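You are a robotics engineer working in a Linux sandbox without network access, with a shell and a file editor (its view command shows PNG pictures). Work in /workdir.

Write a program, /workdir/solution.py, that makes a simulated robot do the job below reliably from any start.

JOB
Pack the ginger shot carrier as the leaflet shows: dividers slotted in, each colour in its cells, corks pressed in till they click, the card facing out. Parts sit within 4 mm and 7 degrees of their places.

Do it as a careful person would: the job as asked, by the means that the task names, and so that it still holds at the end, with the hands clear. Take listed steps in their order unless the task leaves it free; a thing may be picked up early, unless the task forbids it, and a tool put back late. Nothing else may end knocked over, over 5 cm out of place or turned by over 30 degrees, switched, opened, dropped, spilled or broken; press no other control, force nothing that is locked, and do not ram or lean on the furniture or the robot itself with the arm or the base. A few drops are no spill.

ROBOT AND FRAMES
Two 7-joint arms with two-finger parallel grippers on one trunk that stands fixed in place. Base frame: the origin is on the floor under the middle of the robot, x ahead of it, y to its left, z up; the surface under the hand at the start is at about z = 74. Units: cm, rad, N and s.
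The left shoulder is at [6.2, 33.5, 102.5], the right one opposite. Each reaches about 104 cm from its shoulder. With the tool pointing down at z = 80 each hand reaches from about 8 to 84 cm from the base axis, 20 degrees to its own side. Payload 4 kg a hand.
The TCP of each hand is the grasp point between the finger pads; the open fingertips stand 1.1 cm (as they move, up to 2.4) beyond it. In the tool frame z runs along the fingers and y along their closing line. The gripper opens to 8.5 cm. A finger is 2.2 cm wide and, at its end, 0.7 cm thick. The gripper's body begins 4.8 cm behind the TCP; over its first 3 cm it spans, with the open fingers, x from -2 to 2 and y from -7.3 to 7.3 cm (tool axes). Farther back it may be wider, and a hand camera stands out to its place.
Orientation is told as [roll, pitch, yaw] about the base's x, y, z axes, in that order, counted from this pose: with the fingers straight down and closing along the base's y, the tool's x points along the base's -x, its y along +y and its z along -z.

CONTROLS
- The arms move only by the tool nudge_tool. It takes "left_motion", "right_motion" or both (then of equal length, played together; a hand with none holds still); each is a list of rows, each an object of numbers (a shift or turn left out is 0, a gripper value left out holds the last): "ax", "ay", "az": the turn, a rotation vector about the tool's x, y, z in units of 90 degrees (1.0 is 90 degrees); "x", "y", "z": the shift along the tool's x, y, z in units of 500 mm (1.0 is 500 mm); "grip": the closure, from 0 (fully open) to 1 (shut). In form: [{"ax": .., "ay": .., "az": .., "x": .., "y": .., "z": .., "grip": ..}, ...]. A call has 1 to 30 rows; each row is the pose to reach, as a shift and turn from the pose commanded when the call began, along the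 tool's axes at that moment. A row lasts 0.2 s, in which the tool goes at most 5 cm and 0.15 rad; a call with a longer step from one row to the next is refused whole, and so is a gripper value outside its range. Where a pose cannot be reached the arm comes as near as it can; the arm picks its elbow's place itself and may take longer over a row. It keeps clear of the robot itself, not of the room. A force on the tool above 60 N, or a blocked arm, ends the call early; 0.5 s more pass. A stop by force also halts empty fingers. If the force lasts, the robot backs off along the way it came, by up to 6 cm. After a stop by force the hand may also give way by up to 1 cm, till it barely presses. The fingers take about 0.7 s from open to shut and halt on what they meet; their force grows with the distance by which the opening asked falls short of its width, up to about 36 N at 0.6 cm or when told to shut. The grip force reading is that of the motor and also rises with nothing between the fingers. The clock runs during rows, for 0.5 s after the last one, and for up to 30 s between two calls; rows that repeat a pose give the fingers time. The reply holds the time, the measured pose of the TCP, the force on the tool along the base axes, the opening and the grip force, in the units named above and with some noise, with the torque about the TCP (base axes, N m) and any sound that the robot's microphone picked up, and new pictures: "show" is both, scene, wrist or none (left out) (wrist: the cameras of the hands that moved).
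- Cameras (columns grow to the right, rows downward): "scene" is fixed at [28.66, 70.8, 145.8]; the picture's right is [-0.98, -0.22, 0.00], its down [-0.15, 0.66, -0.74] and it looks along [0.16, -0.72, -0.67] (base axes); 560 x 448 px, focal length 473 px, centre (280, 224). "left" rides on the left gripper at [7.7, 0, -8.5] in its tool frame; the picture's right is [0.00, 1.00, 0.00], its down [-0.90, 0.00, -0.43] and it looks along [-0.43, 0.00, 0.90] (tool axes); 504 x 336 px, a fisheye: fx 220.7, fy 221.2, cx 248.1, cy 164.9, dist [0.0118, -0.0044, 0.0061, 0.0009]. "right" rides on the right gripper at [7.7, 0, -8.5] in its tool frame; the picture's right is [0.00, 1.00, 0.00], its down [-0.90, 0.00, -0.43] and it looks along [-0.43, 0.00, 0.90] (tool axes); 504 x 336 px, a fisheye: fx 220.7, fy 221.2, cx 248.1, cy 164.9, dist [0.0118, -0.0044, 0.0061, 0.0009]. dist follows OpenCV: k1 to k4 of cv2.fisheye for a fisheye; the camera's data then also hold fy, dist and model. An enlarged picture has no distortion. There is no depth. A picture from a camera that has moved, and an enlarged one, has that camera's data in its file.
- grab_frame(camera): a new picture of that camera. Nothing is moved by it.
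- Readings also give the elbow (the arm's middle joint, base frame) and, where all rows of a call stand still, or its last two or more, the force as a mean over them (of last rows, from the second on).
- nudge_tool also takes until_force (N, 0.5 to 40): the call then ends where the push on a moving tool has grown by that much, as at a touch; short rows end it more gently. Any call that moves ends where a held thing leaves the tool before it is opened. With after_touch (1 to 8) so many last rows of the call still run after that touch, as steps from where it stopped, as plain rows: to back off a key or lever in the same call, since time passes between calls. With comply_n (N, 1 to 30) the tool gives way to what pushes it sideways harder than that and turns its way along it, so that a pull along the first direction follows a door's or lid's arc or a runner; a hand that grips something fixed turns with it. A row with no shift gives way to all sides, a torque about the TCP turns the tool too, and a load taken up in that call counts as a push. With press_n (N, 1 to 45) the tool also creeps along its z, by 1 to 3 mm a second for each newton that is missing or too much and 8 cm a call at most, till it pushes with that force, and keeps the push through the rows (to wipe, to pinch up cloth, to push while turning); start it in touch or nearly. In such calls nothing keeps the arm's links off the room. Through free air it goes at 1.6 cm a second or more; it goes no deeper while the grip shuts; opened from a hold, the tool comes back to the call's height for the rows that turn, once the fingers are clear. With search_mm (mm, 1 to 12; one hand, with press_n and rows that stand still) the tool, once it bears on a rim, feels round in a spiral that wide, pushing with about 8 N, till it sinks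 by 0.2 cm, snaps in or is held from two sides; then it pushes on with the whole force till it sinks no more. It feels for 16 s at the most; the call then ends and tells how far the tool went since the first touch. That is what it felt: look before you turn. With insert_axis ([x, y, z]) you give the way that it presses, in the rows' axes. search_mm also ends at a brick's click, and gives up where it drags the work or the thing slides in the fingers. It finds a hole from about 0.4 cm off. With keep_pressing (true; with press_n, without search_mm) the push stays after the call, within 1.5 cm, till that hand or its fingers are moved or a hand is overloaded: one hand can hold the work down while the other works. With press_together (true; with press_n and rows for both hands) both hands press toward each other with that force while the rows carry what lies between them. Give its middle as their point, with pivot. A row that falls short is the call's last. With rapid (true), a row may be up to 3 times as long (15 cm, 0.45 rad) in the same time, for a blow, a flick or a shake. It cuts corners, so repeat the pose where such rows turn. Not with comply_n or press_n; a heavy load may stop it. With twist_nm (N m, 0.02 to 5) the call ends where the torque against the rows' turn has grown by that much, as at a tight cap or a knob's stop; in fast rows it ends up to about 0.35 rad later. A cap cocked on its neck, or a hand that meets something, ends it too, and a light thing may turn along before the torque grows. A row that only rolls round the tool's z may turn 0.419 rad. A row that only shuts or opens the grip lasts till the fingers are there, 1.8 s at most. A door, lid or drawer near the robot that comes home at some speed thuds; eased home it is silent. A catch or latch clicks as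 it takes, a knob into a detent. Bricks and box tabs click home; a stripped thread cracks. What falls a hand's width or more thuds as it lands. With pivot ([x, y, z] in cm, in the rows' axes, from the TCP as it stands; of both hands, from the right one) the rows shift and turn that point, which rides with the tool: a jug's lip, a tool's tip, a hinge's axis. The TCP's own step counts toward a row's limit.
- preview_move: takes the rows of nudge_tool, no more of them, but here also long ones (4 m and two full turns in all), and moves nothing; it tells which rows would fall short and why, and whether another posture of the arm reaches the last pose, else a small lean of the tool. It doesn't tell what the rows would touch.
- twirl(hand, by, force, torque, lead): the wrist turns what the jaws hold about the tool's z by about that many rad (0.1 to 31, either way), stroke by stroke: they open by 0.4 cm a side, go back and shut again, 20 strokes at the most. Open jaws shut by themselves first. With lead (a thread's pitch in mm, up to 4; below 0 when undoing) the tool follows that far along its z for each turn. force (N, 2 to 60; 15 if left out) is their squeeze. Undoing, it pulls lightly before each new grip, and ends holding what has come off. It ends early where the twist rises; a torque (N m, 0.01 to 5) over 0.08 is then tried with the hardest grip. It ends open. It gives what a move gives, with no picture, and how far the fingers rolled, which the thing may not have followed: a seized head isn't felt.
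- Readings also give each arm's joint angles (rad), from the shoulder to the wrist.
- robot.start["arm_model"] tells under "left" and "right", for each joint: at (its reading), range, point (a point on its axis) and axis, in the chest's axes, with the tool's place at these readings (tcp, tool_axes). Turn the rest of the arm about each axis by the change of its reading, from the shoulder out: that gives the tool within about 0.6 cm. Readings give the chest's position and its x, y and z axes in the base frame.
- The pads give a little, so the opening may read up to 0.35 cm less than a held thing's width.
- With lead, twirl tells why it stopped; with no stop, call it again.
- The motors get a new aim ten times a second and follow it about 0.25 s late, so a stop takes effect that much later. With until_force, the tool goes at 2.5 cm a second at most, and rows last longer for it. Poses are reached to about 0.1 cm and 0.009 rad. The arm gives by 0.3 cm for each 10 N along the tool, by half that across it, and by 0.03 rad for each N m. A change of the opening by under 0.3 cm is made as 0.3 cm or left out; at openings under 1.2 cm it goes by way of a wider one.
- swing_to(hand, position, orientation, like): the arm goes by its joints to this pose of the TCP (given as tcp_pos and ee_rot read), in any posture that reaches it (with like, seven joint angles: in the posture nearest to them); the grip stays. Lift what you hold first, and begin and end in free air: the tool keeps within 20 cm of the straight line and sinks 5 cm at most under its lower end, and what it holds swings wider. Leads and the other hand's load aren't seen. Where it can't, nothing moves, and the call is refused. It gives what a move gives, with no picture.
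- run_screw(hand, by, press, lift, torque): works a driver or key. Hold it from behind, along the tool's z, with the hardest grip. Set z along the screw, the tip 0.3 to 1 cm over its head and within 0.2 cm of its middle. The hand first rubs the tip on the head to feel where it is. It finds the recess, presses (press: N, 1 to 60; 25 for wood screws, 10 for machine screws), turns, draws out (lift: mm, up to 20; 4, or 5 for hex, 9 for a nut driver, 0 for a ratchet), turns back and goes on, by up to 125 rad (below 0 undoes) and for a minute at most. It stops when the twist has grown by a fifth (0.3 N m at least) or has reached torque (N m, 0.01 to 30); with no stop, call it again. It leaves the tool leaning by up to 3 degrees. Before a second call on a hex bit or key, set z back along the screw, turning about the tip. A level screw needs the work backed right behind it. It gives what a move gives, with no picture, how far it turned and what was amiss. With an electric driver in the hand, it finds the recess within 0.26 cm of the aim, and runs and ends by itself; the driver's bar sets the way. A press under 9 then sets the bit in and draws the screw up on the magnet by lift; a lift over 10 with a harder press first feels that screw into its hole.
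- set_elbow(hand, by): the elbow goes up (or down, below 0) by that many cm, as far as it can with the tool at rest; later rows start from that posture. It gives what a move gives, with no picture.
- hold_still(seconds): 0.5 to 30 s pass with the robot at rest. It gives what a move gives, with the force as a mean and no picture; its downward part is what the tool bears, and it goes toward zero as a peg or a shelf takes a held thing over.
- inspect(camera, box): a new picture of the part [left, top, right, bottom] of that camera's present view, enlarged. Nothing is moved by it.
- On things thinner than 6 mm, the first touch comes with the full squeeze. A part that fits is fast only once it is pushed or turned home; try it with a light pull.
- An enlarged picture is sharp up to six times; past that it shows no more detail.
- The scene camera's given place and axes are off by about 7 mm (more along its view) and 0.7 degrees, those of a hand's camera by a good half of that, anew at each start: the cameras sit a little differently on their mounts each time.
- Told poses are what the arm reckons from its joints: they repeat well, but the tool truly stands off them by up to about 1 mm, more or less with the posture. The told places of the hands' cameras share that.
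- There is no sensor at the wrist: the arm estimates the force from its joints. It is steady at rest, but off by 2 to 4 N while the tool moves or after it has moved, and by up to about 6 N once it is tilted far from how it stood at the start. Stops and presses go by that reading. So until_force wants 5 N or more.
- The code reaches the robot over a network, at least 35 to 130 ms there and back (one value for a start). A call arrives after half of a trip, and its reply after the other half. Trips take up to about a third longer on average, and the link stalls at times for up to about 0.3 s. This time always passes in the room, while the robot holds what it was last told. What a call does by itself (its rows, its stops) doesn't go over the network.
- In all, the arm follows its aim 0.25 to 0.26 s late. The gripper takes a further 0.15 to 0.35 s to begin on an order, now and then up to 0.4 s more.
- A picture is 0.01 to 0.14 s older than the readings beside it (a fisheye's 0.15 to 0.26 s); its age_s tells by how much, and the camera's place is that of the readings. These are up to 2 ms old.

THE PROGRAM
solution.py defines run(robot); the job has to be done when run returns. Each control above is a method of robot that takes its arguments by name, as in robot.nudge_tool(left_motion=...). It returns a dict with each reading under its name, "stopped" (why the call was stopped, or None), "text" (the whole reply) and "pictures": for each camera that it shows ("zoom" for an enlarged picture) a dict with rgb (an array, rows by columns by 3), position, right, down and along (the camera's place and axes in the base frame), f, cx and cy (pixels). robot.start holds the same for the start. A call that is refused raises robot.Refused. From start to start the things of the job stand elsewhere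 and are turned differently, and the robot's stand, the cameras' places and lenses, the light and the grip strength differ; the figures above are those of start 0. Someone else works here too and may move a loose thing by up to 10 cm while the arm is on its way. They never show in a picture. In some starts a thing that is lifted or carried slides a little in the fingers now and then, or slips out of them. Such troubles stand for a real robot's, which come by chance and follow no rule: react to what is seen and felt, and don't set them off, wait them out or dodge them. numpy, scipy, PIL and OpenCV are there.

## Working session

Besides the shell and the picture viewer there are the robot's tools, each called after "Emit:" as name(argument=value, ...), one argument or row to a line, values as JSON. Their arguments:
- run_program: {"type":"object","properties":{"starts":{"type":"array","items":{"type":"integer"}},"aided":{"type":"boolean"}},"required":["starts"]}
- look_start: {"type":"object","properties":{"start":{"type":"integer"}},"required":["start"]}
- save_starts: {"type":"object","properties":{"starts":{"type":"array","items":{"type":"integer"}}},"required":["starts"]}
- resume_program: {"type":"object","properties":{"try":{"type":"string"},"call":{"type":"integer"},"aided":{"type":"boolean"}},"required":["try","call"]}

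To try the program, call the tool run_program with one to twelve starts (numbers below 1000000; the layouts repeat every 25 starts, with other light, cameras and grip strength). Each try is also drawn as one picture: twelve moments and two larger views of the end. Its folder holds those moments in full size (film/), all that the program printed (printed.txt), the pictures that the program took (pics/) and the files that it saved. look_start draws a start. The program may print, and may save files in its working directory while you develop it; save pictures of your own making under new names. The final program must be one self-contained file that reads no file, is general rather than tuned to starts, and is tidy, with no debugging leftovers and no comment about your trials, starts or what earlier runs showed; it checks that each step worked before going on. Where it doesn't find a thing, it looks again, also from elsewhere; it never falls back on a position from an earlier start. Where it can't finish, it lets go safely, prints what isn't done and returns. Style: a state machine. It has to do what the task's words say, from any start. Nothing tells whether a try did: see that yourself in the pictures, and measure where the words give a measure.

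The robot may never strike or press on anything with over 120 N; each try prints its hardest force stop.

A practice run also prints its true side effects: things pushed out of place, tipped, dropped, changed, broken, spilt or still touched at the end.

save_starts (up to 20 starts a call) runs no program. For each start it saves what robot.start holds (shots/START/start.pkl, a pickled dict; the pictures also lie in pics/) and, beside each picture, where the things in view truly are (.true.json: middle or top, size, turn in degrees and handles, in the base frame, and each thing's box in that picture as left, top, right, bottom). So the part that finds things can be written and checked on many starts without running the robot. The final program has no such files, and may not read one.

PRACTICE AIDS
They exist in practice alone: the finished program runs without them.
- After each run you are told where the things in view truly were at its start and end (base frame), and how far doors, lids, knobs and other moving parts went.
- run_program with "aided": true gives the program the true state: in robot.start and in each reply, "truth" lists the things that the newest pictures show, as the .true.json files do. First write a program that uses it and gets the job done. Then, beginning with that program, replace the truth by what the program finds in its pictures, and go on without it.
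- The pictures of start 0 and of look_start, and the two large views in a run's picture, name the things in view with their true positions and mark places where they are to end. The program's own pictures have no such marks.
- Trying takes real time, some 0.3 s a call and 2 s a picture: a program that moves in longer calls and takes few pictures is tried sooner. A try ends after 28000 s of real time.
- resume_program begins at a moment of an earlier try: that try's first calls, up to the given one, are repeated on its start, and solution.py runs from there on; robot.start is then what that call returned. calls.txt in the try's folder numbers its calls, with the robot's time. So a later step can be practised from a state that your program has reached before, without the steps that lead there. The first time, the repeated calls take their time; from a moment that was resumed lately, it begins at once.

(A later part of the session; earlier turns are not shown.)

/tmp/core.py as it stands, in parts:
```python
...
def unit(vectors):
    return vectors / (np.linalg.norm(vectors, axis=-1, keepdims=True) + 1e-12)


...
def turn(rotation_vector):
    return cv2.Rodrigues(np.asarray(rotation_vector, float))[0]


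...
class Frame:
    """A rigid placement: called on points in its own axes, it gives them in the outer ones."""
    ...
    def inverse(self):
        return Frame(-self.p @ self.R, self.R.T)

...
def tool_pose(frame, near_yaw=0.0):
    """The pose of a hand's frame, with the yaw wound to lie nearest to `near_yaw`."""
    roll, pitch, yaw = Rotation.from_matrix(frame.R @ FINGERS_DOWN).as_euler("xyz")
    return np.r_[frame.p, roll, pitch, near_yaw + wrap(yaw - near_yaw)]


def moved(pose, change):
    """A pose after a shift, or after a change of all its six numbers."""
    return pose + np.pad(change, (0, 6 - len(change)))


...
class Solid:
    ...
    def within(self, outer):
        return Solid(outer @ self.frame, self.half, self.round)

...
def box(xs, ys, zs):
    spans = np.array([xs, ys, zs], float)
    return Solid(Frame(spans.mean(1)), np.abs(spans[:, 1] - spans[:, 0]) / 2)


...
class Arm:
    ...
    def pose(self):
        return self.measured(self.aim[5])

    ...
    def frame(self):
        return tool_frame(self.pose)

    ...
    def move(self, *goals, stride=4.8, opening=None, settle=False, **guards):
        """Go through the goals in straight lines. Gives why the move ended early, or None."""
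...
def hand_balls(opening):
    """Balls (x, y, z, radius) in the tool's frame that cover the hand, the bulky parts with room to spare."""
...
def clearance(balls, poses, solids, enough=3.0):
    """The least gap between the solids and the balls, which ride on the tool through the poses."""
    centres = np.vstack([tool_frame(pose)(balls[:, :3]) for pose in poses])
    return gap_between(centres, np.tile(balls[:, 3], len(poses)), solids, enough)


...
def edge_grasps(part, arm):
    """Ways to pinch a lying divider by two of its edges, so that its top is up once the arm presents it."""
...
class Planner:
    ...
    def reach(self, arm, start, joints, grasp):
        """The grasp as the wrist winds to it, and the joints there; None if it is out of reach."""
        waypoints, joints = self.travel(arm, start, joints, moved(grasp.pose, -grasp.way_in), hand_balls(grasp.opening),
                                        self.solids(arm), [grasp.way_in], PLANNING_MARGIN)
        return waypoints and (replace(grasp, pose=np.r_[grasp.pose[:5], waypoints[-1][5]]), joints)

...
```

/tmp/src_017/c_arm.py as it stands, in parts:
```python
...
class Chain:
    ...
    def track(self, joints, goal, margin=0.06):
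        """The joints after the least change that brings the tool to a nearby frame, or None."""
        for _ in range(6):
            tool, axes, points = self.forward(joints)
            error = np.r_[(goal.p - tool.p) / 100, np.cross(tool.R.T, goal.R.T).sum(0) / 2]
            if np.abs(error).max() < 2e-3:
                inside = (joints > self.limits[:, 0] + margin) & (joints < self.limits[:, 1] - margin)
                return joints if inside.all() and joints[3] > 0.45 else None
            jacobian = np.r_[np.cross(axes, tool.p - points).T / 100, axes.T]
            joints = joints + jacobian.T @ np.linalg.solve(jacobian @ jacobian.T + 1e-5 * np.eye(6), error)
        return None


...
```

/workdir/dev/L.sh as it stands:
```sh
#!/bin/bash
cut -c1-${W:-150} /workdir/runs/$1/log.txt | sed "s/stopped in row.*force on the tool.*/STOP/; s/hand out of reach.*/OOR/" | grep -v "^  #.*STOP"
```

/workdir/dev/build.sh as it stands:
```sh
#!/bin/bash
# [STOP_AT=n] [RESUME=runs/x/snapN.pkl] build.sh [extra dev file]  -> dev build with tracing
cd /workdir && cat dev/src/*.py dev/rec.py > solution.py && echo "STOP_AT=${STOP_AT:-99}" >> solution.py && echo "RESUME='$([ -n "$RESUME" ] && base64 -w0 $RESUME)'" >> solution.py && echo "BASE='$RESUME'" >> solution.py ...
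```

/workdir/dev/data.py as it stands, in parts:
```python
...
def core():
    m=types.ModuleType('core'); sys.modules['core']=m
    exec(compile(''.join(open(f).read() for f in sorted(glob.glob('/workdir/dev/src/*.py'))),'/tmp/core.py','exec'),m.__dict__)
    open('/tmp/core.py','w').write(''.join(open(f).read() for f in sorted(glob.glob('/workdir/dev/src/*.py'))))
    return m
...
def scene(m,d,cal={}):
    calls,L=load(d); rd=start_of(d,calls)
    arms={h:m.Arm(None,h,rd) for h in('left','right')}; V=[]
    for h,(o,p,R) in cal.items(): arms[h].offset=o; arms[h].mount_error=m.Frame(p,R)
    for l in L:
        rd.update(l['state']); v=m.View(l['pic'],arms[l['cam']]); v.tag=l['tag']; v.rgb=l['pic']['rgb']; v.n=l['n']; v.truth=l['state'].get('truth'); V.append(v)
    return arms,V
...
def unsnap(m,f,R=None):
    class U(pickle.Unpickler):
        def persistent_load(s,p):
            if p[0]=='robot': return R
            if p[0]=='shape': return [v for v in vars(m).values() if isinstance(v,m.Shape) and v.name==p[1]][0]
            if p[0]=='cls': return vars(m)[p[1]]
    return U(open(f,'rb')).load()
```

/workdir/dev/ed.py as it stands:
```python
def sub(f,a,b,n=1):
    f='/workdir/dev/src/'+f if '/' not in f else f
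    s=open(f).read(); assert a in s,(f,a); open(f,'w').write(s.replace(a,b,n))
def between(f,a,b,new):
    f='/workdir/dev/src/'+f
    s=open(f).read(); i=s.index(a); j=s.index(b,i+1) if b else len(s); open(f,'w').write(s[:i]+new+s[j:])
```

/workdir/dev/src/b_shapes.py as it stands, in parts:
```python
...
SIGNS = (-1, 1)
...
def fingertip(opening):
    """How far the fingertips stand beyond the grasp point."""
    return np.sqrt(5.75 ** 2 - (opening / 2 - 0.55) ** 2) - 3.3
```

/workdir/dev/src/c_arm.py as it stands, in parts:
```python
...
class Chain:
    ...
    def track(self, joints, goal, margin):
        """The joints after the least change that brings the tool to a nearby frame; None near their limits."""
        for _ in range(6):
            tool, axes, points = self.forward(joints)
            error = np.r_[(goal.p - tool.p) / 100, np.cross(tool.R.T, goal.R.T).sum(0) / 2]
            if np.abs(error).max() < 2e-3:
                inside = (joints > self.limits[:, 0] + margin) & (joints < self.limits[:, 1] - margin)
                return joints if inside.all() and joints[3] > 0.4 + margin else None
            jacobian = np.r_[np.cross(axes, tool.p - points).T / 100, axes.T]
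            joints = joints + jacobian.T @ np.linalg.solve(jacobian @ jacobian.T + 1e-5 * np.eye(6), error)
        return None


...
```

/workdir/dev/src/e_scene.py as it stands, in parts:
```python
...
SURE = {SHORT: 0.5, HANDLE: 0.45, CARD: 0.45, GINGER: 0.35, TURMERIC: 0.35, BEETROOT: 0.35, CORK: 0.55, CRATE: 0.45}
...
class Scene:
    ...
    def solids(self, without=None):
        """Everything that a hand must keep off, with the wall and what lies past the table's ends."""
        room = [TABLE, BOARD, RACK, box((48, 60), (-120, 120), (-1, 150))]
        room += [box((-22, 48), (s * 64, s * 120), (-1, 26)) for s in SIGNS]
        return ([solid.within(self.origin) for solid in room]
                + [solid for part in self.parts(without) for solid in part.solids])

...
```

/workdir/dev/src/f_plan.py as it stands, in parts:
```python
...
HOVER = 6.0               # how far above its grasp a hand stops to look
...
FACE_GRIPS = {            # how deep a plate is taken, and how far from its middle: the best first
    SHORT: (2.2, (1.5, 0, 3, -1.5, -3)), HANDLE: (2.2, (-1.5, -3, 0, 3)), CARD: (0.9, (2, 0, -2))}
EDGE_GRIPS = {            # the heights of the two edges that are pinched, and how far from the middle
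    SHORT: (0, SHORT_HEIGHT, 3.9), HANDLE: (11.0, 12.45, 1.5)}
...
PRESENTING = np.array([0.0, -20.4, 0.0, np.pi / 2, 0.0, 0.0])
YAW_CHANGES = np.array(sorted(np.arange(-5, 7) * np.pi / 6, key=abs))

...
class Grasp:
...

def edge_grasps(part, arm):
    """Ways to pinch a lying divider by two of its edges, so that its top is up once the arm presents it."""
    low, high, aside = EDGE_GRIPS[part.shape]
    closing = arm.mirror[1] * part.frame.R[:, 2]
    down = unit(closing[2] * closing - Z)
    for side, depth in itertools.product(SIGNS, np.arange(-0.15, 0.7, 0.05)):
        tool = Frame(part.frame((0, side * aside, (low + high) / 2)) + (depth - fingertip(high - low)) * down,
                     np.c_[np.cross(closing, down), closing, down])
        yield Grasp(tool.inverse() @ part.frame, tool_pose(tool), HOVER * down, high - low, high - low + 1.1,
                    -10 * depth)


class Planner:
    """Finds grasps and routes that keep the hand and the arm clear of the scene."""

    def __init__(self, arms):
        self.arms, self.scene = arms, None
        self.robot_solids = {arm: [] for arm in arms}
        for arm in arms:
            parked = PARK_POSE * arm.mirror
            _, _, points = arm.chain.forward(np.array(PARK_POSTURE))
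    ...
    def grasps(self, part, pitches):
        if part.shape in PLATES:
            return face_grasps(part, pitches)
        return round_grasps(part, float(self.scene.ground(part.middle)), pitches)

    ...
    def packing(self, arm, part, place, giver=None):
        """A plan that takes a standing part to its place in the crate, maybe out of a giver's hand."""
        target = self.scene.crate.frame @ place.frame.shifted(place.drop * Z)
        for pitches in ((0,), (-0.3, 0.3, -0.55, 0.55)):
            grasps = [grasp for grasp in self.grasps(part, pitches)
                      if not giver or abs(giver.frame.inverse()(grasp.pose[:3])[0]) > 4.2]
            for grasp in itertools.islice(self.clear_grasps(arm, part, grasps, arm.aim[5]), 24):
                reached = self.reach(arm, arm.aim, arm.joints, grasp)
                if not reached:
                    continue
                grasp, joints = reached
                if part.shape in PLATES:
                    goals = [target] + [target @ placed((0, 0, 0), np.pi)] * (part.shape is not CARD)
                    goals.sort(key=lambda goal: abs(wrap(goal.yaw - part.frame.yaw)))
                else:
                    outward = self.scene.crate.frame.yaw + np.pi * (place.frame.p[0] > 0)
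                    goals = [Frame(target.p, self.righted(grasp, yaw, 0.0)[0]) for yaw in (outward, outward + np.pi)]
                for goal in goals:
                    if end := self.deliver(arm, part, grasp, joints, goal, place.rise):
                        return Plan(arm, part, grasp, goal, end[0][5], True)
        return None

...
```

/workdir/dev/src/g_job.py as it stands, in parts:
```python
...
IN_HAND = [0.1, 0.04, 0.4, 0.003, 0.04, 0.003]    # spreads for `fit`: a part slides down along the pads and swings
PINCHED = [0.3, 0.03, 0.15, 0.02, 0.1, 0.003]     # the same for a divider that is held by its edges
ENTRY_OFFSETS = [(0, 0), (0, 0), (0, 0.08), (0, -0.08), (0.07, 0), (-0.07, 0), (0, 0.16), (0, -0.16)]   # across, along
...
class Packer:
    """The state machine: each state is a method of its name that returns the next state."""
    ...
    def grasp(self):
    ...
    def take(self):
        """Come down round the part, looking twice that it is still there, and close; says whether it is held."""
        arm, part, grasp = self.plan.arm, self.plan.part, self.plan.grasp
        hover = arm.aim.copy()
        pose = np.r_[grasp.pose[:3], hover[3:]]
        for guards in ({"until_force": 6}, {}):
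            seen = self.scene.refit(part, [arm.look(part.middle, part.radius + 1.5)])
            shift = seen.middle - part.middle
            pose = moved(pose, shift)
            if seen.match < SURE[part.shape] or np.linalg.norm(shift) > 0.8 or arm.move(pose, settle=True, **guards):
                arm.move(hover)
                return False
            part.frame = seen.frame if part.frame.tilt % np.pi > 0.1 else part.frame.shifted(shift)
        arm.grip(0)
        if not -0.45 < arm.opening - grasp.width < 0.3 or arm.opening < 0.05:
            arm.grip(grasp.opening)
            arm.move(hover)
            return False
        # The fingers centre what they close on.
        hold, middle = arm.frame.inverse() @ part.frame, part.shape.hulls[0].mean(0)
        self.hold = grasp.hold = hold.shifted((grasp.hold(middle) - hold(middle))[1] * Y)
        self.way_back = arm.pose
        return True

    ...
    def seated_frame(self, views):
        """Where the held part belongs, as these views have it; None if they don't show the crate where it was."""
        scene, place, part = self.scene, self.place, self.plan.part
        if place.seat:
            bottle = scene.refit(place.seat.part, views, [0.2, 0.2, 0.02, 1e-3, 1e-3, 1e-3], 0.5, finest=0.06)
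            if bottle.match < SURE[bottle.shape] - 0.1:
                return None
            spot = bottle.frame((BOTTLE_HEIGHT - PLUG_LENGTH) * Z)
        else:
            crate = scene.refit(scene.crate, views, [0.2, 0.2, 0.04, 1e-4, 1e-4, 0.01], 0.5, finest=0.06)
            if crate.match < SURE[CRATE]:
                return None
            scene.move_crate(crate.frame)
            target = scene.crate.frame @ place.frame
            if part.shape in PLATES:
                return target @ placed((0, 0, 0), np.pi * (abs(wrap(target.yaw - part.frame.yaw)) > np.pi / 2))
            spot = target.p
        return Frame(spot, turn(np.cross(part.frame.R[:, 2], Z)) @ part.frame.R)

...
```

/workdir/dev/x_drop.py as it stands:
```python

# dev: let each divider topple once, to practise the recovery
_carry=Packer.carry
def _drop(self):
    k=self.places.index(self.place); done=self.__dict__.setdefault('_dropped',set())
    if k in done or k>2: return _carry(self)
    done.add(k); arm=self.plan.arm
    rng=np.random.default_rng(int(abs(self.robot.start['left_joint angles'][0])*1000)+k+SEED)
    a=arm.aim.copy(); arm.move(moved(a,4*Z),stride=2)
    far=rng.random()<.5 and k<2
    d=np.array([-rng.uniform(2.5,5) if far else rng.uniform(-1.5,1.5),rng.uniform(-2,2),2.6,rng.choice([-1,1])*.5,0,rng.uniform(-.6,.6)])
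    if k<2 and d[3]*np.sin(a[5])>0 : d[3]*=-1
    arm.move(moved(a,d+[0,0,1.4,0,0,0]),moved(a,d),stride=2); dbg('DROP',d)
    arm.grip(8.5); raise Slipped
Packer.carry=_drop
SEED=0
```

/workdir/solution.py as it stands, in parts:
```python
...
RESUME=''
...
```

```bash
cd /workdir; for s in 7 13; do W=210 dev/L.sh 025_start$s | grep -v "crat\[\|move#.* e\[" | head -60; done
```

```text
== find_crate->SURVEY #37 t55 cpu1.8 [47.98  6.02 74.9 ] 0.0003 m0.86 off[0.03 0.02 0.03]
== survey->STUDY #68 t78 cpu1.8 
== study->STUDY #77 t108 cpu19.6 [ 45.32 -37.51  75.31]
== study->STUDY #85 t140 cpu21.2 [ 72.77 -22.9   74.55]
== study->SURVEY #85 t140 cpu18.3 sh(53,25|0.69) sh(53,39|0.69) ha(62,32|0.70) ca(63,6|0.60) gi(33,34|0.63) gi(36,6|0.64) tu(45,-24|0.52) tu(50,-18|0.60) be(46,30|0.59) be(54,-26|0.56) co(44,-31|0.92) co(39,-11
== survey->STUDY #110 t182 cpu1.3 
== study->STUDY #118 t207 cpu16.0 [33.98 33.55 75.96]
== study->STUDY #127 t238 cpu17.6 [ 68.84 -12.95  75.35]
== study->CHOOSE #127 t238 cpu0.0 sh(53,25|0.55) sh(53,39|0.69) ha(62,32|0.67) ca(62,6|0.58) gi(33,34|0.73) gi(36,6|0.65) tu(45,-24|0.58) tu(50,-18|0.56) be(46,30|0.61) be(54,-26|0.55) co(44,-31|0.88) co(39,-11
== choose->GRASP #127 t238 cpu0.1 [0] left shor[52.98 25.05 78.  ] T0.0 m0.55 grasp[52.98 26.55 81.34 -0.   -0.    1.57] o2.1 packs=True goal[47.98  3.47 75.5 ] T0.00 yaw0.00
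   fit#130 shor[52.98 24.99 78.  ] T0.0 m0.74 |err[-0.02 -0.01 -0.1 ] T0 d[-0.   -0.06 -0.  ] rot[0.01 0.01 0.67]
   fit#132 shor[52.98 25.   77.99] T0.0 m0.76 |err[-0.02  0.   -0.11] T0 d[ 0.    0.01 -0.  ] rot[ 0.01 -0.    0.42]
   grip#134 0.00 -> 0.49 f33.2
== grasp->CARRY #134 t252 cpu0.1 
DROP [-3.15 -0.38  2.6  -0.5   0.   -0.41]
   grip#137 8.50 -> 8.51 f0.1
== search->STUDY #144 t266 cpu0.3 
== study->STUDY #152 t278 cpu7.0 [48.83 24.47 76.1 ]
== study->STUDY #158 t288 cpu2.1 [41.88 32.57 76.83]
== study->CHOOSE #158 t288 cpu0.0 sh(53,39|0.73) ha(62,32|0.62) ca(62,6|0.58) gi(33,34|0.73) gi(36,6|0.65) tu(45,-24|0.58) tu(50,-18|0.56) be(54,-26|0.55) co(44,-31|0.88) co(39,-11|0.85) co(31,-9|0.89) co(45,-3
== choose->GRASP #158 t288 cpu0.1 [0] left shor[52.95 39.05 77.99] T0.0 m0.73 grasp[52.94 40.55 81.34 -0.    0.    1.57] o2.1 packs=True goal[47.98  3.47 75.5 ] T0.00 yaw3.14
   fit#160 shor[52.98 39.   77.99] T0.0 m0.73 |err[-0.02 -0.   -0.11] T0 d[ 0.03 -0.06 -0.  ] rot[0.01 0.01 0.29]
   fit#162 shor[52.98 38.99 77.99] T0.0 m0.71 |err[-0.02 -0.01 -0.11] T0 d[ 0.   -0.01 -0.  ] rot[0.   0.01 0.41]
   grip#164 0.00 -> 0.49 f33.5
== grasp->CARRY #164 t298 cpu0.1 
== carry->INSERT #166 t304 cpu0.0 
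   fit#167 shor[47.98  3.6  84.73] T0.2 m0.77 |err[-0.02 -0.   -0.07] T0 d[-0.    0.01  0.03] rot[-0.43  0.19  0.48]
   fit#170 shor[47.98  3.46 83.99] T0.3 m0.78 |err[-0.02 -0.04 -0.11] T0 d[-0.02  0.01 -0.05] rot[-0.26  0.47  0.43]
   fit#173 shor[47.94  3.47 82.6 ] T0.7 m0.76 |err[-0.06 -0.03 -0.2 ] T0 d[-0.05  0.01 -0.07] rot[-0.36  1.09  0.35]
   grip#177 1.40 -> 1.4 f0.1
== insert->CHECK #178 t317 cpu0.4 
   fit#180 shor[48.    3.38 78.7 ] T0.2 m0.63 |err[-0.   -0.02 -0.  ] T0 d[ 0.07 -0.03  0.1 ] rot[0.23 0.32 0.07]
== check->CHOOSE #184 t324 cpu0.2 
Traceback (most recent call last):
  File "solution.py", line 1891, in run
    try: main(rec)
         ~~~~^^^^^
  File "solution.py", line 1974, in main
    try: P.run()
         ~~~~~^^
  File "solution.py", line 1400, in run
    state = getattr(self, state.name.lower())()
  File "solution.py", line 1947, in g
    p=self.plan; x=f"[{self.places.index(self.place)}] {p.arm.side} {_desc(p.part)} grasp{p.grasp.pose} o{p.grasp.opening:.1f} packs={p.packs} goal{p.goal.p} T{p.goal.tilt:.2f} yaw{p.goal_yaw:.2f}"
                                                                                                                                                    ^^^^^^^^
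AttributeError: 'NoneType' object has no attribute 'p'

== find_crate->SURVEY #38 t56 cpu1.8 [53.   -3.95 74.88] 0.0016 m0.79 off[0.02 0.   0.07]
== survey->STUDY #69 t80 cpu1.9 
== study->STUDY #76 t101 cpu12.7 [ 43.41 -17.13  78.31]
== study->STUDY #84 t122 cpu7.6 [ 76.43 -32.74  74.46]
== study->CHOOSE #84 t122 cpu0.0 sh(58,15|0.64) sh(58,29|0.60) ha(67,22|0.52) ca(68,-4|0.61) gi(41,5|0.51) tu(59,-43|0.62) gi(62,15|0.60) tu(45,-33|0.49) be(45,-42|0.52) co(54,-23|0.87) co(56,-28|0.87) co(57,-3
== choose->GRASP #84 t122 cpu0.1 [0] left shor[57.97 15.06 77.98] T0.0 m0.64 grasp[57.94 18.06 81.32 -0.   -0.    1.58] o2.1 packs=True goal[53.   -6.5  75.48] T0.00 yaw3.14
   fit#87 shor[57.97 15.03 77.97] T0.0 m0.65 |err[-0.03  0.03 -0.13] T0 d[ 0.   -0.03 -0.  ] rot[-0.    0.03 -0.81]
   fit#89 shor[58.01 15.   77.98] T0.0 m0.70 |err[ 0.01  0.   -0.12] T0 d[ 0.04 -0.02  0.  ] rot[ 0.01  0.   -0.73]
   grip#91 0.00 -> 0.52 f25.3
== grasp->CARRY #91 t136 cpu0.1 
DROP [ 0.58 -1.71  2.6  -0.5   0.   -0.03]
   grip#94 8.50 -> 8.48 f0.0
== search->STUDY #101 t150 cpu0.3 
== study->STUDY #107 t159 cpu5.5 [58.55 13.79 77.35]
== study->STUDY #113 t170 cpu2.8 [67.41 22.12 81.2 ]
== study->CHOOSE #113 t170 cpu0.0 sh(58,29|0.60) ca(68,-4|0.61) gi(41,5|0.51) tu(59,-43|0.62) gi(63,15|0.57) tu(45,-33|0.49) be(45,-42|0.52) co(54,-23|0.87) co(56,-28|0.87) co(57,-34|0.87) co(52,-33|0.86) co(71
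== choose->GRASP #113 t170 cpu0.1 [0] left shor[58.52 13.82 77.32] T43.8 m0.62 grasp[56.21 13.82 79.73 -0.76  0.01  1.58] o2.1 packs=True goal[53.   -6.5  75.48] T0.00 yaw3.14
   fit#115 shor[58.49 13.63 77.32] T43.8 m0.45 |err[-0.11 -0.17  0.02] T45 d[-0.04 -0.19 -0.  ] rot[-0.01 -0.01 -0.23]
== grasp->SEARCH #116 t175 cpu0.1 
== search->STUDY #123 t184 cpu0.3 
== study->STUDY #129 t191 cpu2.8 [58.55 13.82 77.31]
== study->CHOOSE #129 t191 cpu0.0 sh(58,29|0.73) ca(68,-4|0.61) gi(41,5|0.51) tu(59,-43|0.62) gi(63,15|0.61) tu(45,-33|0.49) be(45,-42|0.52) co(54,-23|0.87) co(56,-28|0.87) co(57,-34|0.87) co(52,-33|0.86) co(71
== choose->GRASP #129 t191 cpu0.1 [0] left shor[58.55 13.84 77.31] T44.0 m0.66 grasp[56.23 13.83 79.71 -0.77  0.    1.58] o2.1 packs=True goal[53.   -6.5  75.48] T0.00 yaw3.14
   fit#131 shor[58.47 13.64 77.31] T44.0 m0.48 |err[-0.13 -0.16  0.01] T45 d[-0.08 -0.2  -0.  ] rot[-0.01 -0.01 -0.54]
== grasp->SEARCH #132 t196 cpu0.1 
== search->STUDY #139 t205 cpu0.4 
== study->STUDY #145 t212 cpu2.9 [58.55 13.82 77.3 ]
== study->CHOOSE #145 t212 cpu0.0 sh(58,29|0.72) ca(68,-4|0.61) gi(41,5|0.51) tu(59,-43|0.62) gi(63,15|0.60) tu(45,-33|0.49) be(45,-42|0.52) co(54,-23|0.87) co(56,-28|0.87) co(57,-34|0.87) co(52,-33|0.86) co(71
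== choose->GRASP #145 t212 cpu0.1 [0] left shor[58.54 13.81 77.31] T44.0 m0.66 grasp[56.21 13.81 79.72 -0.77  0.01  1.58] o2.1 packs=True goal[53.   -6.5  75.48] T0.00 yaw3.14
   fit#147 shor[58.48 13.62 77.31] T44.0 m0.49 |err[-0.12 -0.18  0.01] T45 d[-0.05 -0.18 -0.  ] rot[-0.01 -0.01 -0.54]
== grasp->SEARCH #148 t218 cpu0.1 
== search->STUDY #155 t226 cpu0.3 
== study->STUDY #161 t234 cpu2.9 [58.54 13.83 77.3 ]
== study->CHOOSE #161 t234 cpu0.0 sh(58,29|0.72) ca(68,-4|0.61) gi(41,5|0.51) tu(59,-43|0.62) gi(63,15|0.60) tu(45,-33|0.49) be(45,-42|0.52) co(54,-23|0.87) co(56,-28|0.87) co(57,-34|0.87) co(52,-33|0.86) co(71
== choose->GRASP #161 t234 cpu0.1 [0] left shor[58.53 13.82 77.32] T43.5 m0.58 grasp[56.22 15.31 79.73 -0.76  0.    1.58] o2.1 packs=True goal[53.   -6.5  75.48] T0.00 yaw3.14
   fit#163 shor[58.46 13.65 77.31] T43.5 m0.39 |err[-0.14 -0.15  0.01] T45 d[-0.07 -0.17 -0.  ] rot[-0.01 -0.01 -0.19]
== grasp->SEARCH #164 t239 cpu0.1 
== search->STUDY #171 t247 cpu0.3 
== study->STUDY #177 t255 cpu2.7 [58.54 13.85 77.32]
== study->CHOOSE #177 t255 cpu0.0 sh(58,29|0.72) ca(68,-4|0.61) gi(41,5|0.51) tu(59,-43|0.62) gi(63,15|0.59) tu(45,-33|0.49) be(45,-42|0.52) co(54,-23|0.87) co(56,-28|0.87) co(57,-34|0.87) co(52,-33|0.86) co(71
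== choose->GRASP #177 t255 cpu0.1 [0] left shor[58.54 13.81 77.31] T43.9 m0.66 grasp[56.22 13.8  79.72 -0.77  0.01  1.58] o2.1 packs=True goal[53.   -6.5  75.48] T0.00 yaw3.14
   fit#179 shor[58.47 13.64 77.31] T44.0 m0.47 |err[-0.13 -0.16  0.01] T45 d[-0.07 -0.16 -0.  ] rot[-0.01 -0.01 -0.53]
== grasp->SEARCH #180 t260 cpu0.1 
== search->STUDY #187 t268 cpu0.3 
== study->STUDY #193 t276 cpu2.9 [58.54 13.82 77.33]
== study->CHOOSE #193 t276 cpu0.0 sh(58,29|0.71) ca(68,-4|0.61) gi(41,5|0.51) tu(59,-43|0.62) gi(63,15|0.57) tu(45,-33|0.49) be(45,-42|0.52) co(54,-23|0.87) co(56,-28|0.87) co(57,-34|0.87) co(52,-33|0.86) co(71
== choose->GRASP #193 t276 cpu0.1 [0] left shor[58.54 13.8  77.3 ] T44.0 m0.65 grasp[56.22 13.79 79.71 -0.77  0.    1.58] o2.1 packs=True goal[53.   -6.5  75.48] T0.00 yaw3.14
   fit#195 shor[58.48 13.63 77.3 ] T44.0 m0.49 |err[-0.12 -0.17  0.  ] T45 d[-0.05 -0.17  0.  ] rot[ 0.   -0.01 -0.35]
== grasp->SEARCH #196 t282 cpu0.1 
== search->STUDY #203 t290 cpu0.3 
== study->STUDY #209 t297 cpu2.8 [58.54 13.85 77.31]
== study->CHOOSE #209 t297 cpu0.0 sh(58,29|0.73) ca(68,-4|0.61) gi(41,5|0.51) tu(59,-43|0.62) gi(63,15|0.61) tu(45,-33|0.49) be(45,-42|0.52) co(54,-23|0.87) co(56,-28|0.87) co(57,-34|0.87) co(52,-33|0.86) co(71
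== choose->GRASP #209 t297 cpu0.1 [0] left shor[58.53 13.82 77.31] T43.9 m0.66 grasp[56.21 13.82 79.72 -0.77  0.01  1.58] o2.1 packs=True goal[53.   -6.5  75.48] T0.00 yaw3.14
   fit#211 shor[58.46 13.64 77.31] T43.9 m0.49 |err[-0.14 -0.16  0.01] T45 d[-0.07 -0.18 -0.  ] rot[-0.01 -0.01 -0.65]
== grasp->SEARCH #212 t303 cpu0.1 
== search->STUDY #219 t311 cpu0.3 
== study->STUDY #225 t318 cpu2.9 [58.56 13.85 77.3 ]
== study->CHOOSE #225 t318 cpu0.0 sh(58,29|0.73) ca(68,-4|0.61) gi(41,5|0.51) tu(59,-43|0.62) gi(63,15|0.63) tu(45,-33|0.49) be(45,-42|0.52) co(54,-23|0.87) co(56,-28|0.87) co(57,-34|0.87) co(52,-33|0.86) co(71
== choose->GRASP #225 t318 cpu0.1 [0] left shor[58.53 13.8  77.32] T43.8 m0.63 grasp[56.21 13.8  79.73 -0.76  0.01  1.58] o2.1 packs=True goal[53.   -6.5  75.48] T0.00 yaw3.14
   fit#227 shor[58.44 13.58 77.32] T43.8 m0.46 |err[-0.16 -0.22  0.02] T45 d[-0.09 -0.23 -0.  ] rot[-0.   -0.01 -0.57]
```

```bash
cd /workdir; grep -h -B1 "grasp->SEARCH" runs/021*/log.txt | cut -c1-130; W=200 dev/L.sh 025_start13 | grep -v "crat\[\|move#.* e\[" | tail -n +61 | grep -v "^== s" | tail -32; python3 - <<'E'
import re,glob,collections
D=collections.defaultdict(list)
for f in glob.glob('/workdir/runs/02[01]*/log.txt'):
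    st=''
    for l in open(f):
        if l.startswith('=='): st=l.split()[1]
        m=re.match(r'\s+fit#(\d+) (\w+)\[.*? m([\d.]+)',l)
        if m and st=='choose->GRASP': D[m[2]].append(float(m[3]))
for k,v in D.items(): print(k,sorted(v)[:6],len(v))
E
```

```text
   fit#311 cork[ 47.85 -21.82  76.35] T0.0 m0.24 |err[-6.35 -3.32  0.05] T180 d[-0.71 -0.23 -0.  ] rot[ 0.    0.   -0.13]
== grasp->SEARCH #312 t463 cpu0.1 
--
   fit#468 cork[ 62.12 -49.91  75.41] T180.0 m0.10 |err[-4.48  0.29  0.11] T180 d[ 0.62  0.35 -0.  ] rot[ 0.    0.   -0.05]
== grasp->SEARCH #469 t742 cpu0.1 
--
   fit#268 beet[ 66.32 -44.66  76.  ] T90.5 m0.34 |err[0.12 1.74 0.1 ] T90 d[ 0.01  0.04 -0.  ] rot[0.  0.  0.6]
== grasp->SEARCH #269 t384 cpu0.1 
== check->CHOOSE #283 t397 cpu0.2 
== choose->GRASP #283 t397 cpu0.1 [1] left shor[57.97 29.23 77.97] T0.0 m0.73 grasp[57.96 30.73 81.32  0.   -0.    1.58] o2.1 packs=True goal[52.97 -1.39 75.48] T0.00 yaw3.15
   fit#285 shor[57.98 29.   77.97] T0.0 m0.67 |err[-0.02  0.   -0.13] T0 d[ 0.01 -0.23 -0.  ] rot[ 0.01 -0.   -0.51]
   fit#287 shor[58.   29.01 77.97] T0.0 m0.65 |err[ 0.    0.01 -0.13] T0 d[ 0.02  0.01 -0.  ] rot[ 0.01  0.   -0.44]
   grip#289 0.00 -> 0.48 f24.7
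== grasp->CARRY #289 t407 cpu0.1 
DROP [-2.82  0.06  2.6  -0.5   0.    0.12]
   grip#292 8.50 -> 8.52 f0.0
== choose->GRASP #305 t426 cpu0.0 [1] left shor[56.94 29.61 78.53] T22.0 m0.61 grasp[55.68 31.12 81.62 -0.38  0.01  1.58] o2.1 packs=True goal[52.97 -1.39 75.48] T0.00 yaw3.15
   fit#307 shor[57.01 29.63 78.53] T22.0 m0.70 |err[ 0.01  0.03 -0.17] T23 d[ 0.07  0.02 -0.  ] rot[-0.   -0.01 -0.42]
   fit#309 shor[57.   29.61 78.53] T22.0 m0.70 |err[-0.    0.01 -0.17] T23 d[-0.01 -0.02 -0.  ] rot[-0.01 -0.02 -0.04]
   grip#311 0.00 -> 0.48 f25.8
== grasp->CARRY #311 t436 cpu0.1 
== carry->INSERT #313 t441 cpu0.0 
   fit#314 shor[53.04 -1.35 84.83] T0.8 m0.80 |err[ 0.04  0.05 -0.07] T0 d[0.07 0.01 0.07] rot[0.18 1.2  0.13]
   fit#322 shor[53.05 -1.41 83.98] T0.2 m0.83 |err[ 0.05 -0.01 -0.12] T0 d[ 0.07  0.01 -0.  ] rot[0.25 0.9  0.14]
   fit#326 shor[53.04 -1.43 84.01] T0.2 m0.84 |err[ 0.04 -0.03 -0.19] T0 d[ 0.07  0.01 -0.02] rot[0.23 0.96 0.17]
   fit#329 shor[53.03 -1.42 82.67] T0.5 m0.80 |err[ 0.03 -0.02 -0.23] T0 d[ 0.03  0.01 -0.02] rot[0.24 0.44 0.16]
   grip#333 1.40 -> 1.4 f0.0
== insert->CHECK #334 t463 cpu0.6 
   fit#336 shor[53.   -1.47 78.67] T0.4 m0.62 |err[-0.    0.03 -0.03] T0 d[-0.05 -0.03  0.09] rot[ 0.61 -0.41 -0.06]
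== check->CHOOSE #340 t471 cpu0.2 
== choose->GRASP #340 t471 cpu0.5 [2] left hand[67.46 21.97 81.22] T3.6 m0.57 grasp[67.86 23.39 87.69 -0.06  0.01  4.71] o2.1 packs=True goal[53.04 -3.96 75.48] T0.00 yaw4.72
   fit#343 hand[67.42 22.09 81.22] T3.6 m0.52 |err[0.02 0.09 0.02] T4 d[-0.04  0.11 -0.  ] rot[0.   0.01 0.67]
   fit#345 hand[67.44 22.01 81.22] T3.6 m0.58 |err[0.04 0.01 0.02] T4 d[ 0.02 -0.08 -0.  ] rot[-0.01  0.01  1.05]
   grip#347 0.00 -> 0.48 f25.4
== grasp->CARRY #347 t484 cpu0.1 
DROP [1.04 0.69 2.6  0.5  0.   0.57]
   grip#350 8.50 -> 8.52 f0.0
== choose->SURVEY #368 t534 cpu0.9 
== choose->FINISH #407 t574 cpu0.8 
== finish->DONE #407 t574 cpu0.0 
shor [0.65, 0.66, 0.67, 0.68, 0.69, 0.71] 36
hand [0.57, 0.65, 0.66, 0.67, 0.68, 0.69] 16
ging [0.55, 0.58, 0.6, 0.6, 0.64, 0.64] 28
turm [0.39, 0.4, 0.41, 0.49, 0.49, 0.5] 34
beet [0.34, 0.35, 0.38, 0.39, 0.45, 0.48] 26
cork [0.1, 0.24, 0.67, 0.68, 0.69, 0.69] 79
card [0.57, 0.57, 0.58, 0.59, 0.84, 0.86] 10
```

View /workdir/runs/025_start13/film/11_574s.png

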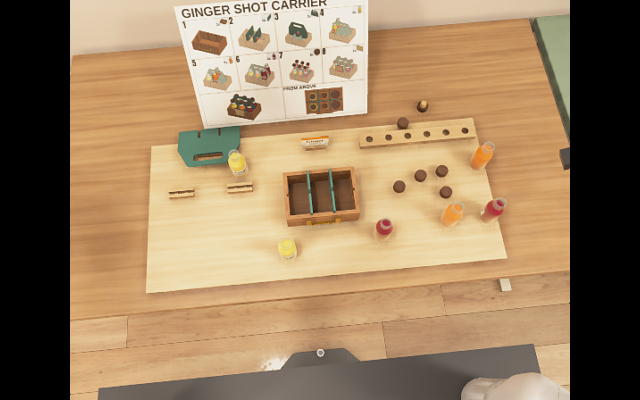

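```bash
cd /workdir/dev; python3 - <<'E'
from ed import *
sub('/workdir/dev/trace.py','goal{p.goal.p} T{p.goal.tilt:.2f} yaw{p.goal_yaw:.2f}"','"+(f"goal{p.goal.p} T{p.goal.tilt:.2f} yaw{p.goal_yaw:.2f}" if p.goal else "HAND-OVER")')
sub('g_job.py','if seen.match < SURE[part.shape] or np.linalg.norm(shift) > 0.8 or arm.move(pose, settle=True, **guards):','''gone = seen.match < 0.75 * SURE[part.shape] or np.linalg.norm(shift) > 0.8
            if gone or arm.move(pose, settle=True, **guards):''')
sub('g_job.py','bottle.match < SURE[bottle.shape] - 0.1','bottle.match < 0.75 * SURE[bottle.shape]')
E
W=250 ./L.sh 025_start13 | tail -12; ls ../runs/025_start13/snap*; cat > /tmp/s.py <<'E'
from data import *
m=core()
class R: pass
P=unsnap(m,sorted(glob.glob('/workdir/runs/025_start13/snap3*.pkl'))[-1],R()); pl=P.planner
c=[p for p in P.scene.loose if p.shape is m.HANDLE][0]; print(c.frame.p,c.frame.R,c.lowest)
arm=P.arms[0]; S=pl.solids(arm,c)
for g in list(m.edge_grasps(c,arm))[::4]:
    B=m.hand_balls(g.opening); gaps=[m.clearance(B,[g.pose],[s]) for s in S]; i=np.argmin(gaps)
    way=[m.moved(g.pose,-k*g.way_in) for k in np.arange(.15,2.3,.25)]; g2=[m.clearance(B,way,[s]) for s in S]; j=np.argmin(g2)
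    print(g.pose.round(2),round(gaps[i],2),S[i].frame.p.round(0),round(g2[j],2),S[j].frame.p.round(0),bool(pl.reach(arm,arm.aim,arm.joints,g)))
E
./P /tmp/s.py
```

```text
== grasp->CARRY #347 t484 cpu0.1 
DROP [1.04 0.69 2.6  0.5  0.   0.57]
   grip#350 8.50 -> 8.52 f0.0
== search->STUDY #359 t511 cpu0.4 
== study->STUDY #365 t523 cpu2.5 [69.67 22.23 77.21]
== study->CHOOSE #365 t523 cpu0.0 ca(68,-4|0.61) gi(41,5|0.51) tu(59,-43|0.62) gi(63,15|0.51) tu(45,-33|0.49) be(45,-42|0.52) co(54,-23|0.87) co(56,-28|0.87) co(57,-34|0.87) co(52,-33|0.86) co(71,-26|0.77) be(43,-17|0.51) co(76,-33|0.80 T180) ha(70,2
== choose->SURVEY #368 t534 cpu0.9 
== survey->STUDY #399 t557 cpu1.1 
== study->STUDY #406 t569 cpu2.9 [69.72 22.29 77.13]
== study->CHOOSE #406 t569 cpu0.0 ca(67,-4|0.62) gi(41,5|0.50) tu(59,-43|0.62) gi(63,15|0.70) tu(45,-33|0.51) be(45,-42|0.53) co(54,-23|0.82) co(56,-28|0.86) co(57,-34|0.87) co(52,-33|0.88) co(71,-26|0.73) be(43,-17|0.45) co(76,-33|0.83 T180) ha(70,2
== choose->FINISH #407 t574 cpu0.8 
== finish->DONE #407 t574 cpu0.0 
../runs/025_start13/snap113.pkl
../runs/025_start13/snap129.pkl
../runs/025_start13/snap145.pkl
../runs/025_start13/snap161.pkl
../runs/025_start13/snap177.pkl
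../runs/025_start13/snap193.pkl
../runs/025_start13/snap209.pkl
../runs/025_start13/snap225.pkl
../runs/025_start13/snap241.pkl
../runs/025_start13/snap257.pkl
../runs/025_start13/snap283.pkl
../runs/025_start13/snap305.pkl
../runs/025_start13/snap340.pkl
../runs/025_start13/snap365.pkl
../runs/025_start13/snap406.pkl
../runs/025_start13/snap84.pkl
[75.606 22.481 75.221] [[-0.311  0.031 -0.95 ]
 [ 0.003 -0.999 -0.034]
 [-0.95  -0.014  0.311]] 74.87944240653505
[65.23 23.61 81.36  0.32  0.    1.61] 2.36 [67. 22. 76.] 3.0 [ 6. 34. 87.] False
[65.17 23.61 81.17  0.32  0.    1.61] 2.17 [67. 22. 76.] 3.0 [ 6. 34. 87.] False
[65.11 23.61 80.98  0.32  0.    1.61] 1.98 [67. 22. 76.] 2.83 [67. 22. 76.] False
[65.04 23.6  80.79  0.32  0.    1.61] 1.79 [67. 22. 76.] 2.64 [67. 22. 76.] False
[64.98 23.6  80.6   0.32  0.    1.61] 1.6 [67. 22. 76.] 2.45 [67. 22. 76.] False
[65.28 20.61 81.17  0.32  0.    1.61] 2.18 [67. 22. 76.] 2.66 [63. 15. 78.] False
[65.22 20.61 80.98  0.32  0.    1.61] 1.99 [67. 22. 76.] 2.65 [63. 15. 78.] False
[65.15 20.61 80.79  0.32  0.    1.61] 1.8 [67. 22. 76.] 2.64 [63. 15. 78.] False
[65.09 20.6  80.6   0.32  0.    1.61] 1.61 [67. 22. 76.] 2.46 [67. 22. 76.] False
```

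```bash
cd /workdir/dev; python3 - <<'E'
from ed import *
sub('c_arm.py',"joints[3] > 0.4 + margin else None","joints[3] > 0.45 else None")
between('f_plan.py','def edge_grasps','class Planner','''def edge_grasps(part, arm):
    """Ways to pinch a lying divider by two of its edges, so that its top is up once the arm presents it."""
    low, high, aside = EDGE_GRIPS[part.shape]
    width = high - low
    for side, slant, depth in itertools.product(SIGNS, (0, -0.2, 0.2), np.arange(-0.15, 0.7, 0.05)):
        closing = arm.mirror[1] * part.frame.R @ turn(slant * Y) @ Z
        down = unit(closing[2] * closing - Z)
        beyond = depth + abs(slant) * width / 2 - fingertip(width)
        tool = Frame(part.frame((0, side * aside, low + width / 2)) + beyond * down,
                     np.c_[np.cross(closing, down), closing, down])
        yield Grasp(tool.inverse() @ part.frame, tool_pose(tool), HOVER * down, width, width + 1.1,
                    40 * abs(slant) - 10 * depth)


''')
sub('f_plan.py','''            grasps = [grasp for grasp in self.grasps(part, pitches)
                      if not giver or abs(giver.frame.inverse()(grasp.pose[:3])[0]) > 4.2]
''','''            grasps = [grasp for grasp in self.grasps(part, pitches) if not giver
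                      or clearance(hand_balls(grasp.opening), [grasp.pose], [GIVER_ROOM.within(giver.frame)]) > 0]
''')
sub('f_plan.py','YAW_CHANGES =','GIVER_ROOM = box((-2.25, 2.25), (-9, 9), (-30, 4))                  # what the other hand keeps out of\nYAW_CHANGES =')
sub('f_plan.py','(-1.5, -3, 0, 3))','(-1.5, -3, 0, 3, -4))')
sub('g_job.py','PINCHED = [0.3, 0.03, 0.15, 0.02, 0.1, 0.003] ','PINCHED = [0.3, 0.03, 0.15, 0.1, 0.1, 0.003]  ')
E
cat >> x_drop.py <<'E'
if RESUME: Packer.carry=_carry
E
cd ..; STOP_AT=3 RESUME=runs/025_start13/snap406.pkl dev/build.sh
```

```text
1980 solution.py
```

Emit:
resume_program(
  try="025_start13",
  call=406,
  aided=true,
)

```text
start 13: the program ran to its end; ended at 990 s after 223 calls; force stops 0; side effects: none; picture: runs/026_start13/film.png
truly, at the start (base frame, cm): short divider middle [58.0, 29.0, 78.1], turned -90.0 degrees; short divider middle [58.0, 15.0, 78.1], turned -90.0 degrees; handle divider middle [67.0, 22.0, 81.2], turned -90.0 degrees; ginger shot bottle middle [41.0, 4.6, 79.6], turned -86.0 degrees; ginger shot bottle middle [62.5, 14.7, 79.6], turned -56.0 degrees; turmeric shot bottle middle [59.0, -43.1, 79.6], turned 80.0 degrees; turmeric shot bottle middle [45.3, -33.2, 79.6], turned 12.0 degrees; beetroot shot bottle middle [43.4, -17.2, 79.6], turned 96.0 degrees; beetroot shot bottle middle [45.4, -42.5, 79.6], turned 117.0 degrees; label card middle [67.5, -4.0, 77.6], turned -90.0 degrees; cork stopper middle [51.6, -33.5, 76.3], turned -18.0 degrees; cork stopper middle [56.4, -28.3, 76.3], turned 13.0 degrees; cork stopper middle [76.5, -32.7, 75.3], turned 117.0 degrees; cork stopper middle [54.1, -22.8, 76.3], turned 9.0 degrees; cork stopper middle [57.1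, -33.6, 76.3], turned 88.0 degrees; cork stopper middle [71.0, -26.4, 76.3], turned -61.0 degrees
truly, at the end (base frame, cm): short divider middle [53.0, -1.5, 78.7], turned 0.0 degrees; short divider middle [53.1, -6.6, 78.7], turned 0.0 degrees; handle divider middle [71.4, 22.1, 75.8], turned -90.0 degrees; ginger shot bottle middle [41.0, 4.6, 79.6], turned -86.0 degrees; ginger shot bottle middle [62.7, 14.8, 79.6], turned -61.0 degrees; turmeric shot bottle middle [59.0, -43.1, 79.6], turned 80.0 degrees; turmeric shot bottle middle [45.3, -33.2, 79.6], turned 12.0 degrees; beetroot shot bottle middle [43.4, -17.2, 79.6], turned 96.0 degrees; beetroot shot bottle middle [45.4, -42.5, 79.6], turned 117.0 degrees; label card middle [67.5, -4.0, 77.6], turned -90.0 degrees; cork stopper middle [51.6, -33.5, 76.3], turned -18.0 degrees; cork stopper middle [56.4, -28.3, 76.3], turned 13.0 degrees; cork stopper middle [76.5, -32.7, 75.3], turned 117.0 degrees; cork stopper middle [54.1, -22.8, 76.3], turned 9.0 degrees; cork stopper middle [57.1, -33.6, 76.3], turned 88.0 degrees; cork stopper middle [71.0, -26.4, 76.3], turned -61.0 degrees
Not packed: handle divider, ginger bottle, ginger bottle, turmeric bottle, turmeric bottle, beetroot bottle, beetroot bottle, cork, cork, cork, cork, cork, cork, card
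```

```bash
cd /workdir; W=220 dev/L.sh 026_start13 | grep -v "crat\[" | head -50
```

```text
== choose->GRASP #406 t569 cpu0.2 [2] left hand[69.71 22.26 77.14] T72.0 m0.69 grasp[64.61 23.55 80.49  0.11  0.    1.61] o2.5 packs=False HAND-OVER
   fit#408 hand[69.88 22.33 77.14] T72.0 m0.33 |err[0.18 0.13 1.04] T72 d[ 0.17  0.07 -0.  ] rot[ 0.    0.   -0.41]
== grasp->SEARCH #409 t572 cpu0.1 
== search->STUDY #416 t580 cpu0.3 
== study->STUDY #424 t602 cpu2.5 [69.68 22.26 77.09]
== study->CHOOSE #424 t602 cpu0.0 ca(67,-4|0.62) gi(41,5|0.50) tu(59,-43|0.62) gi(63,15|0.58) tu(45,-33|0.51) be(45,-42|0.53) co(54,-23|0.82) co(56,-28|0.86) co(57,-34|0.87) co(52,-33|0.88) co(71,-26|0.73) be(43,-17|0.45
== choose->GRASP #424 t602 cpu0.2 [2] left hand[69.66 22.25 77.07] T72.3 m0.53 grasp[64.55 23.54 80.39  0.11  0.    1.61] o2.5 packs=False HAND-OVER
   fit#426 hand[69.88 22.32 77.07] T72.3 m0.35 |err[0.18 0.12 0.97] T72 d[ 0.21  0.08 -0.  ] rot[ 0.    0.   -0.31]
   fit#428 hand[69.97 22.37 77.07] T72.3 m0.35 |err[0.27 0.17 0.97] T72 d[ 0.09  0.05 -0.  ] rot[ 0.    0.   -0.56]
   grip#430 0.00 -> 0.0 f22.0
   grip#431 2.55 -> 2.6 f0.0
== grasp->SEARCH #432 t614 cpu0.1 
== search->STUDY #439 t622 cpu0.3 
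== study->STUDY #447 t644 cpu2.5 [70.12 22.19 77.04]
== study->CHOOSE #447 t644 cpu0.0 ca(67,-4|0.62) gi(41,5|0.50) tu(59,-43|0.62) gi(63,15|0.58) tu(45,-33|0.51) be(45,-42|0.53) co(54,-23|0.82) co(56,-28|0.86) co(57,-34|0.87) co(52,-33|0.88) co(71,-26|0.73) be(43,-17|0.45
== choose->GRASP #447 t644 cpu0.1 [2] left hand[70.06 22.21 76.91] T73.4 m0.53 grasp[64.97 20.61 80.12  0.09  0.    1.59] o2.5 packs=False HAND-OVER
   fit#449 hand[70.28 21.85 76.91] T73.4 m0.38 |err[ 0.18 -0.35  0.91] T73 d[ 0.22 -0.36 -0.  ] rot[-0.   -0.   -1.08]
   fit#451 hand[70.35 21.75 76.91] T73.4 m0.41 |err[ 0.25 -0.45  0.91] T73 d[ 0.07 -0.1   0.  ] rot[-0.   -0.    0.54]
   grip#453 0.00 -> 0.0 f22.6
   grip#454 2.55 -> 2.6 f0.0
== grasp->SEARCH #455 t656 cpu0.1 
== search->STUDY #462 t665 cpu0.3 
== study->STUDY #470 t686 cpu2.5 [70.36 22.16 77.03]
== study->CHOOSE #470 t686 cpu0.0 ca(67,-4|0.62) gi(41,5|0.50) tu(59,-43|0.62) gi(63,15|0.52) tu(45,-33|0.51) be(45,-42|0.53) co(54,-23|0.82) co(56,-28|0.86) co(57,-34|0.87) co(52,-33|0.88) co(71,-26|0.73) be(43,-17|0.45
== choose->GRASP #470 t686 cpu0.2 [2] left hand[70.32 22.13 76.88] T73.6 m0.53 grasp[65.2  20.6  80.09  0.09  0.    1.58] o2.5 packs=False HAND-OVER
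   fit#472 hand[70.53 21.8  76.88] T73.6 m0.39 |err[ 0.13 -0.3   0.88] T73 d[ 0.21 -0.33 -0.  ] rot[-0.   -0.   -0.43]
   fit#474 hand[70.62 21.68 76.88] T73.6 m0.43 |err[ 0.22 -0.42  0.88] T73 d[ 0.09 -0.13  0.  ] rot[-0.   -0.    0.34]
   grip#476 0.00 -> 0.0 f22.6
   grip#477 2.55 -> 2.6 f0.1
== grasp->SEARCH #478 t698 cpu0.1 
== search->STUDY #485 t707 cpu0.3 
== study->STUDY #493 t729 cpu2.6 [70.85 22.11 76.91]
== study->CHOOSE #493 t729 cpu0.0 ca(67,-4|0.62) gi(41,5|0.50) tu(59,-43|0.62) gi(63,15|0.56) tu(45,-33|0.51) be(45,-42|0.53) co(54,-23|0.82) co(56,-28|0.86) co(57,-34|0.87) co(52,-33|0.88) co(71,-26|0.73) be(43,-17|0.45
== choose->GRASP #493 t729 cpu0.1 [2] left hand[70.84 22.14 76.85] T74.5 m0.60 grasp[65.66 20.63 79.98  0.07  0.    1.57] o2.5 packs=False HAND-OVER
   fit#495 hand[71.04 21.69 76.85] T74.5 m0.45 |err[ 0.14 -0.41  0.95] T74 d[ 0.21 -0.45 -0.  ] rot[-0.   -0.   -1.47]
   fit#497 hand[71.1  21.58 76.85] T74.5 m0.40 |err[ 0.2  -0.52  0.95] T74 d[ 0.05 -0.11  0.  ] rot[-0.   -0.   -0.49]
   grip#499 0.00 -> 0.0 f22.2
   grip#500 2.55 -> 2.6 f0.0
== grasp->SEARCH #501 t741 cpu0.1 
== search->STUDY #508 t749 cpu0.3 
== study->STUDY #518 t774 cpu2.5 [71.31 22.09 76.83]
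== study->CHOOSE #518 t774 cpu0.0 ca(67,-4|0.62) gi(41,5|0.50) tu(59,-43|0.62) gi(63,15|0.58) tu(45,-33|0.51) be(45,-42|0.53) co(54,-23|0.82) co(56,-28|0.86) co(57,-34|0.87) co(52,-33|0.88) co(71,-26|0.73) be(43,-17|0.45
== choose->GRASP #518 t774 cpu0.2 [2] left hand[71.32 22.08 76.79] T74.5 m0.59 grasp[66.13 20.63 79.91  0.07 -0.    1.56] o2.5 packs=False HAND-OVER
   fit#520 hand[71.44 21.76 76.79] T74.5 m0.31 |err[ 0.14 -0.34  0.99] T75 d[ 0.11 -0.33 -0.  ] rot[-0.   -0.   -0.42]
== grasp->SEARCH #521 t778 cpu0.0 
== search->STUDY #528 t788 cpu0.3 
== study->STUDY #538 t813 cpu2.5 [71.31 22.09 76.81]
== study->CHOOSE #538 t813 cpu0.0 ca(67,-4|0.62) gi(41,5|0.50) tu(59,-43|0.62) gi(63,15|0.58) tu(45,-33|0.51) be(45,-42|0.53) co(54,-23|0.82) co(56,-28|0.86) co(57,-34|0.87) co(52,-33|0.88) co(71,-26|0.73) be(43,-17|0.45
== choose->GRASP #538 t813 cpu0.2 [2] left hand[71.3  22.08 76.8 ] T74.5 m0.58 grasp[66.11 20.62 79.92  0.07 -0.    1.56] o2.5 packs=False HAND-OVER
   fit#540 hand[71.44 21.65 76.8 ] T74.5 m0.37 |err[ 0.14 -0.45  1.  ] T75 d[ 0.14 -0.44 -0.  ] rot[-0.   -0.   -0.86]
```

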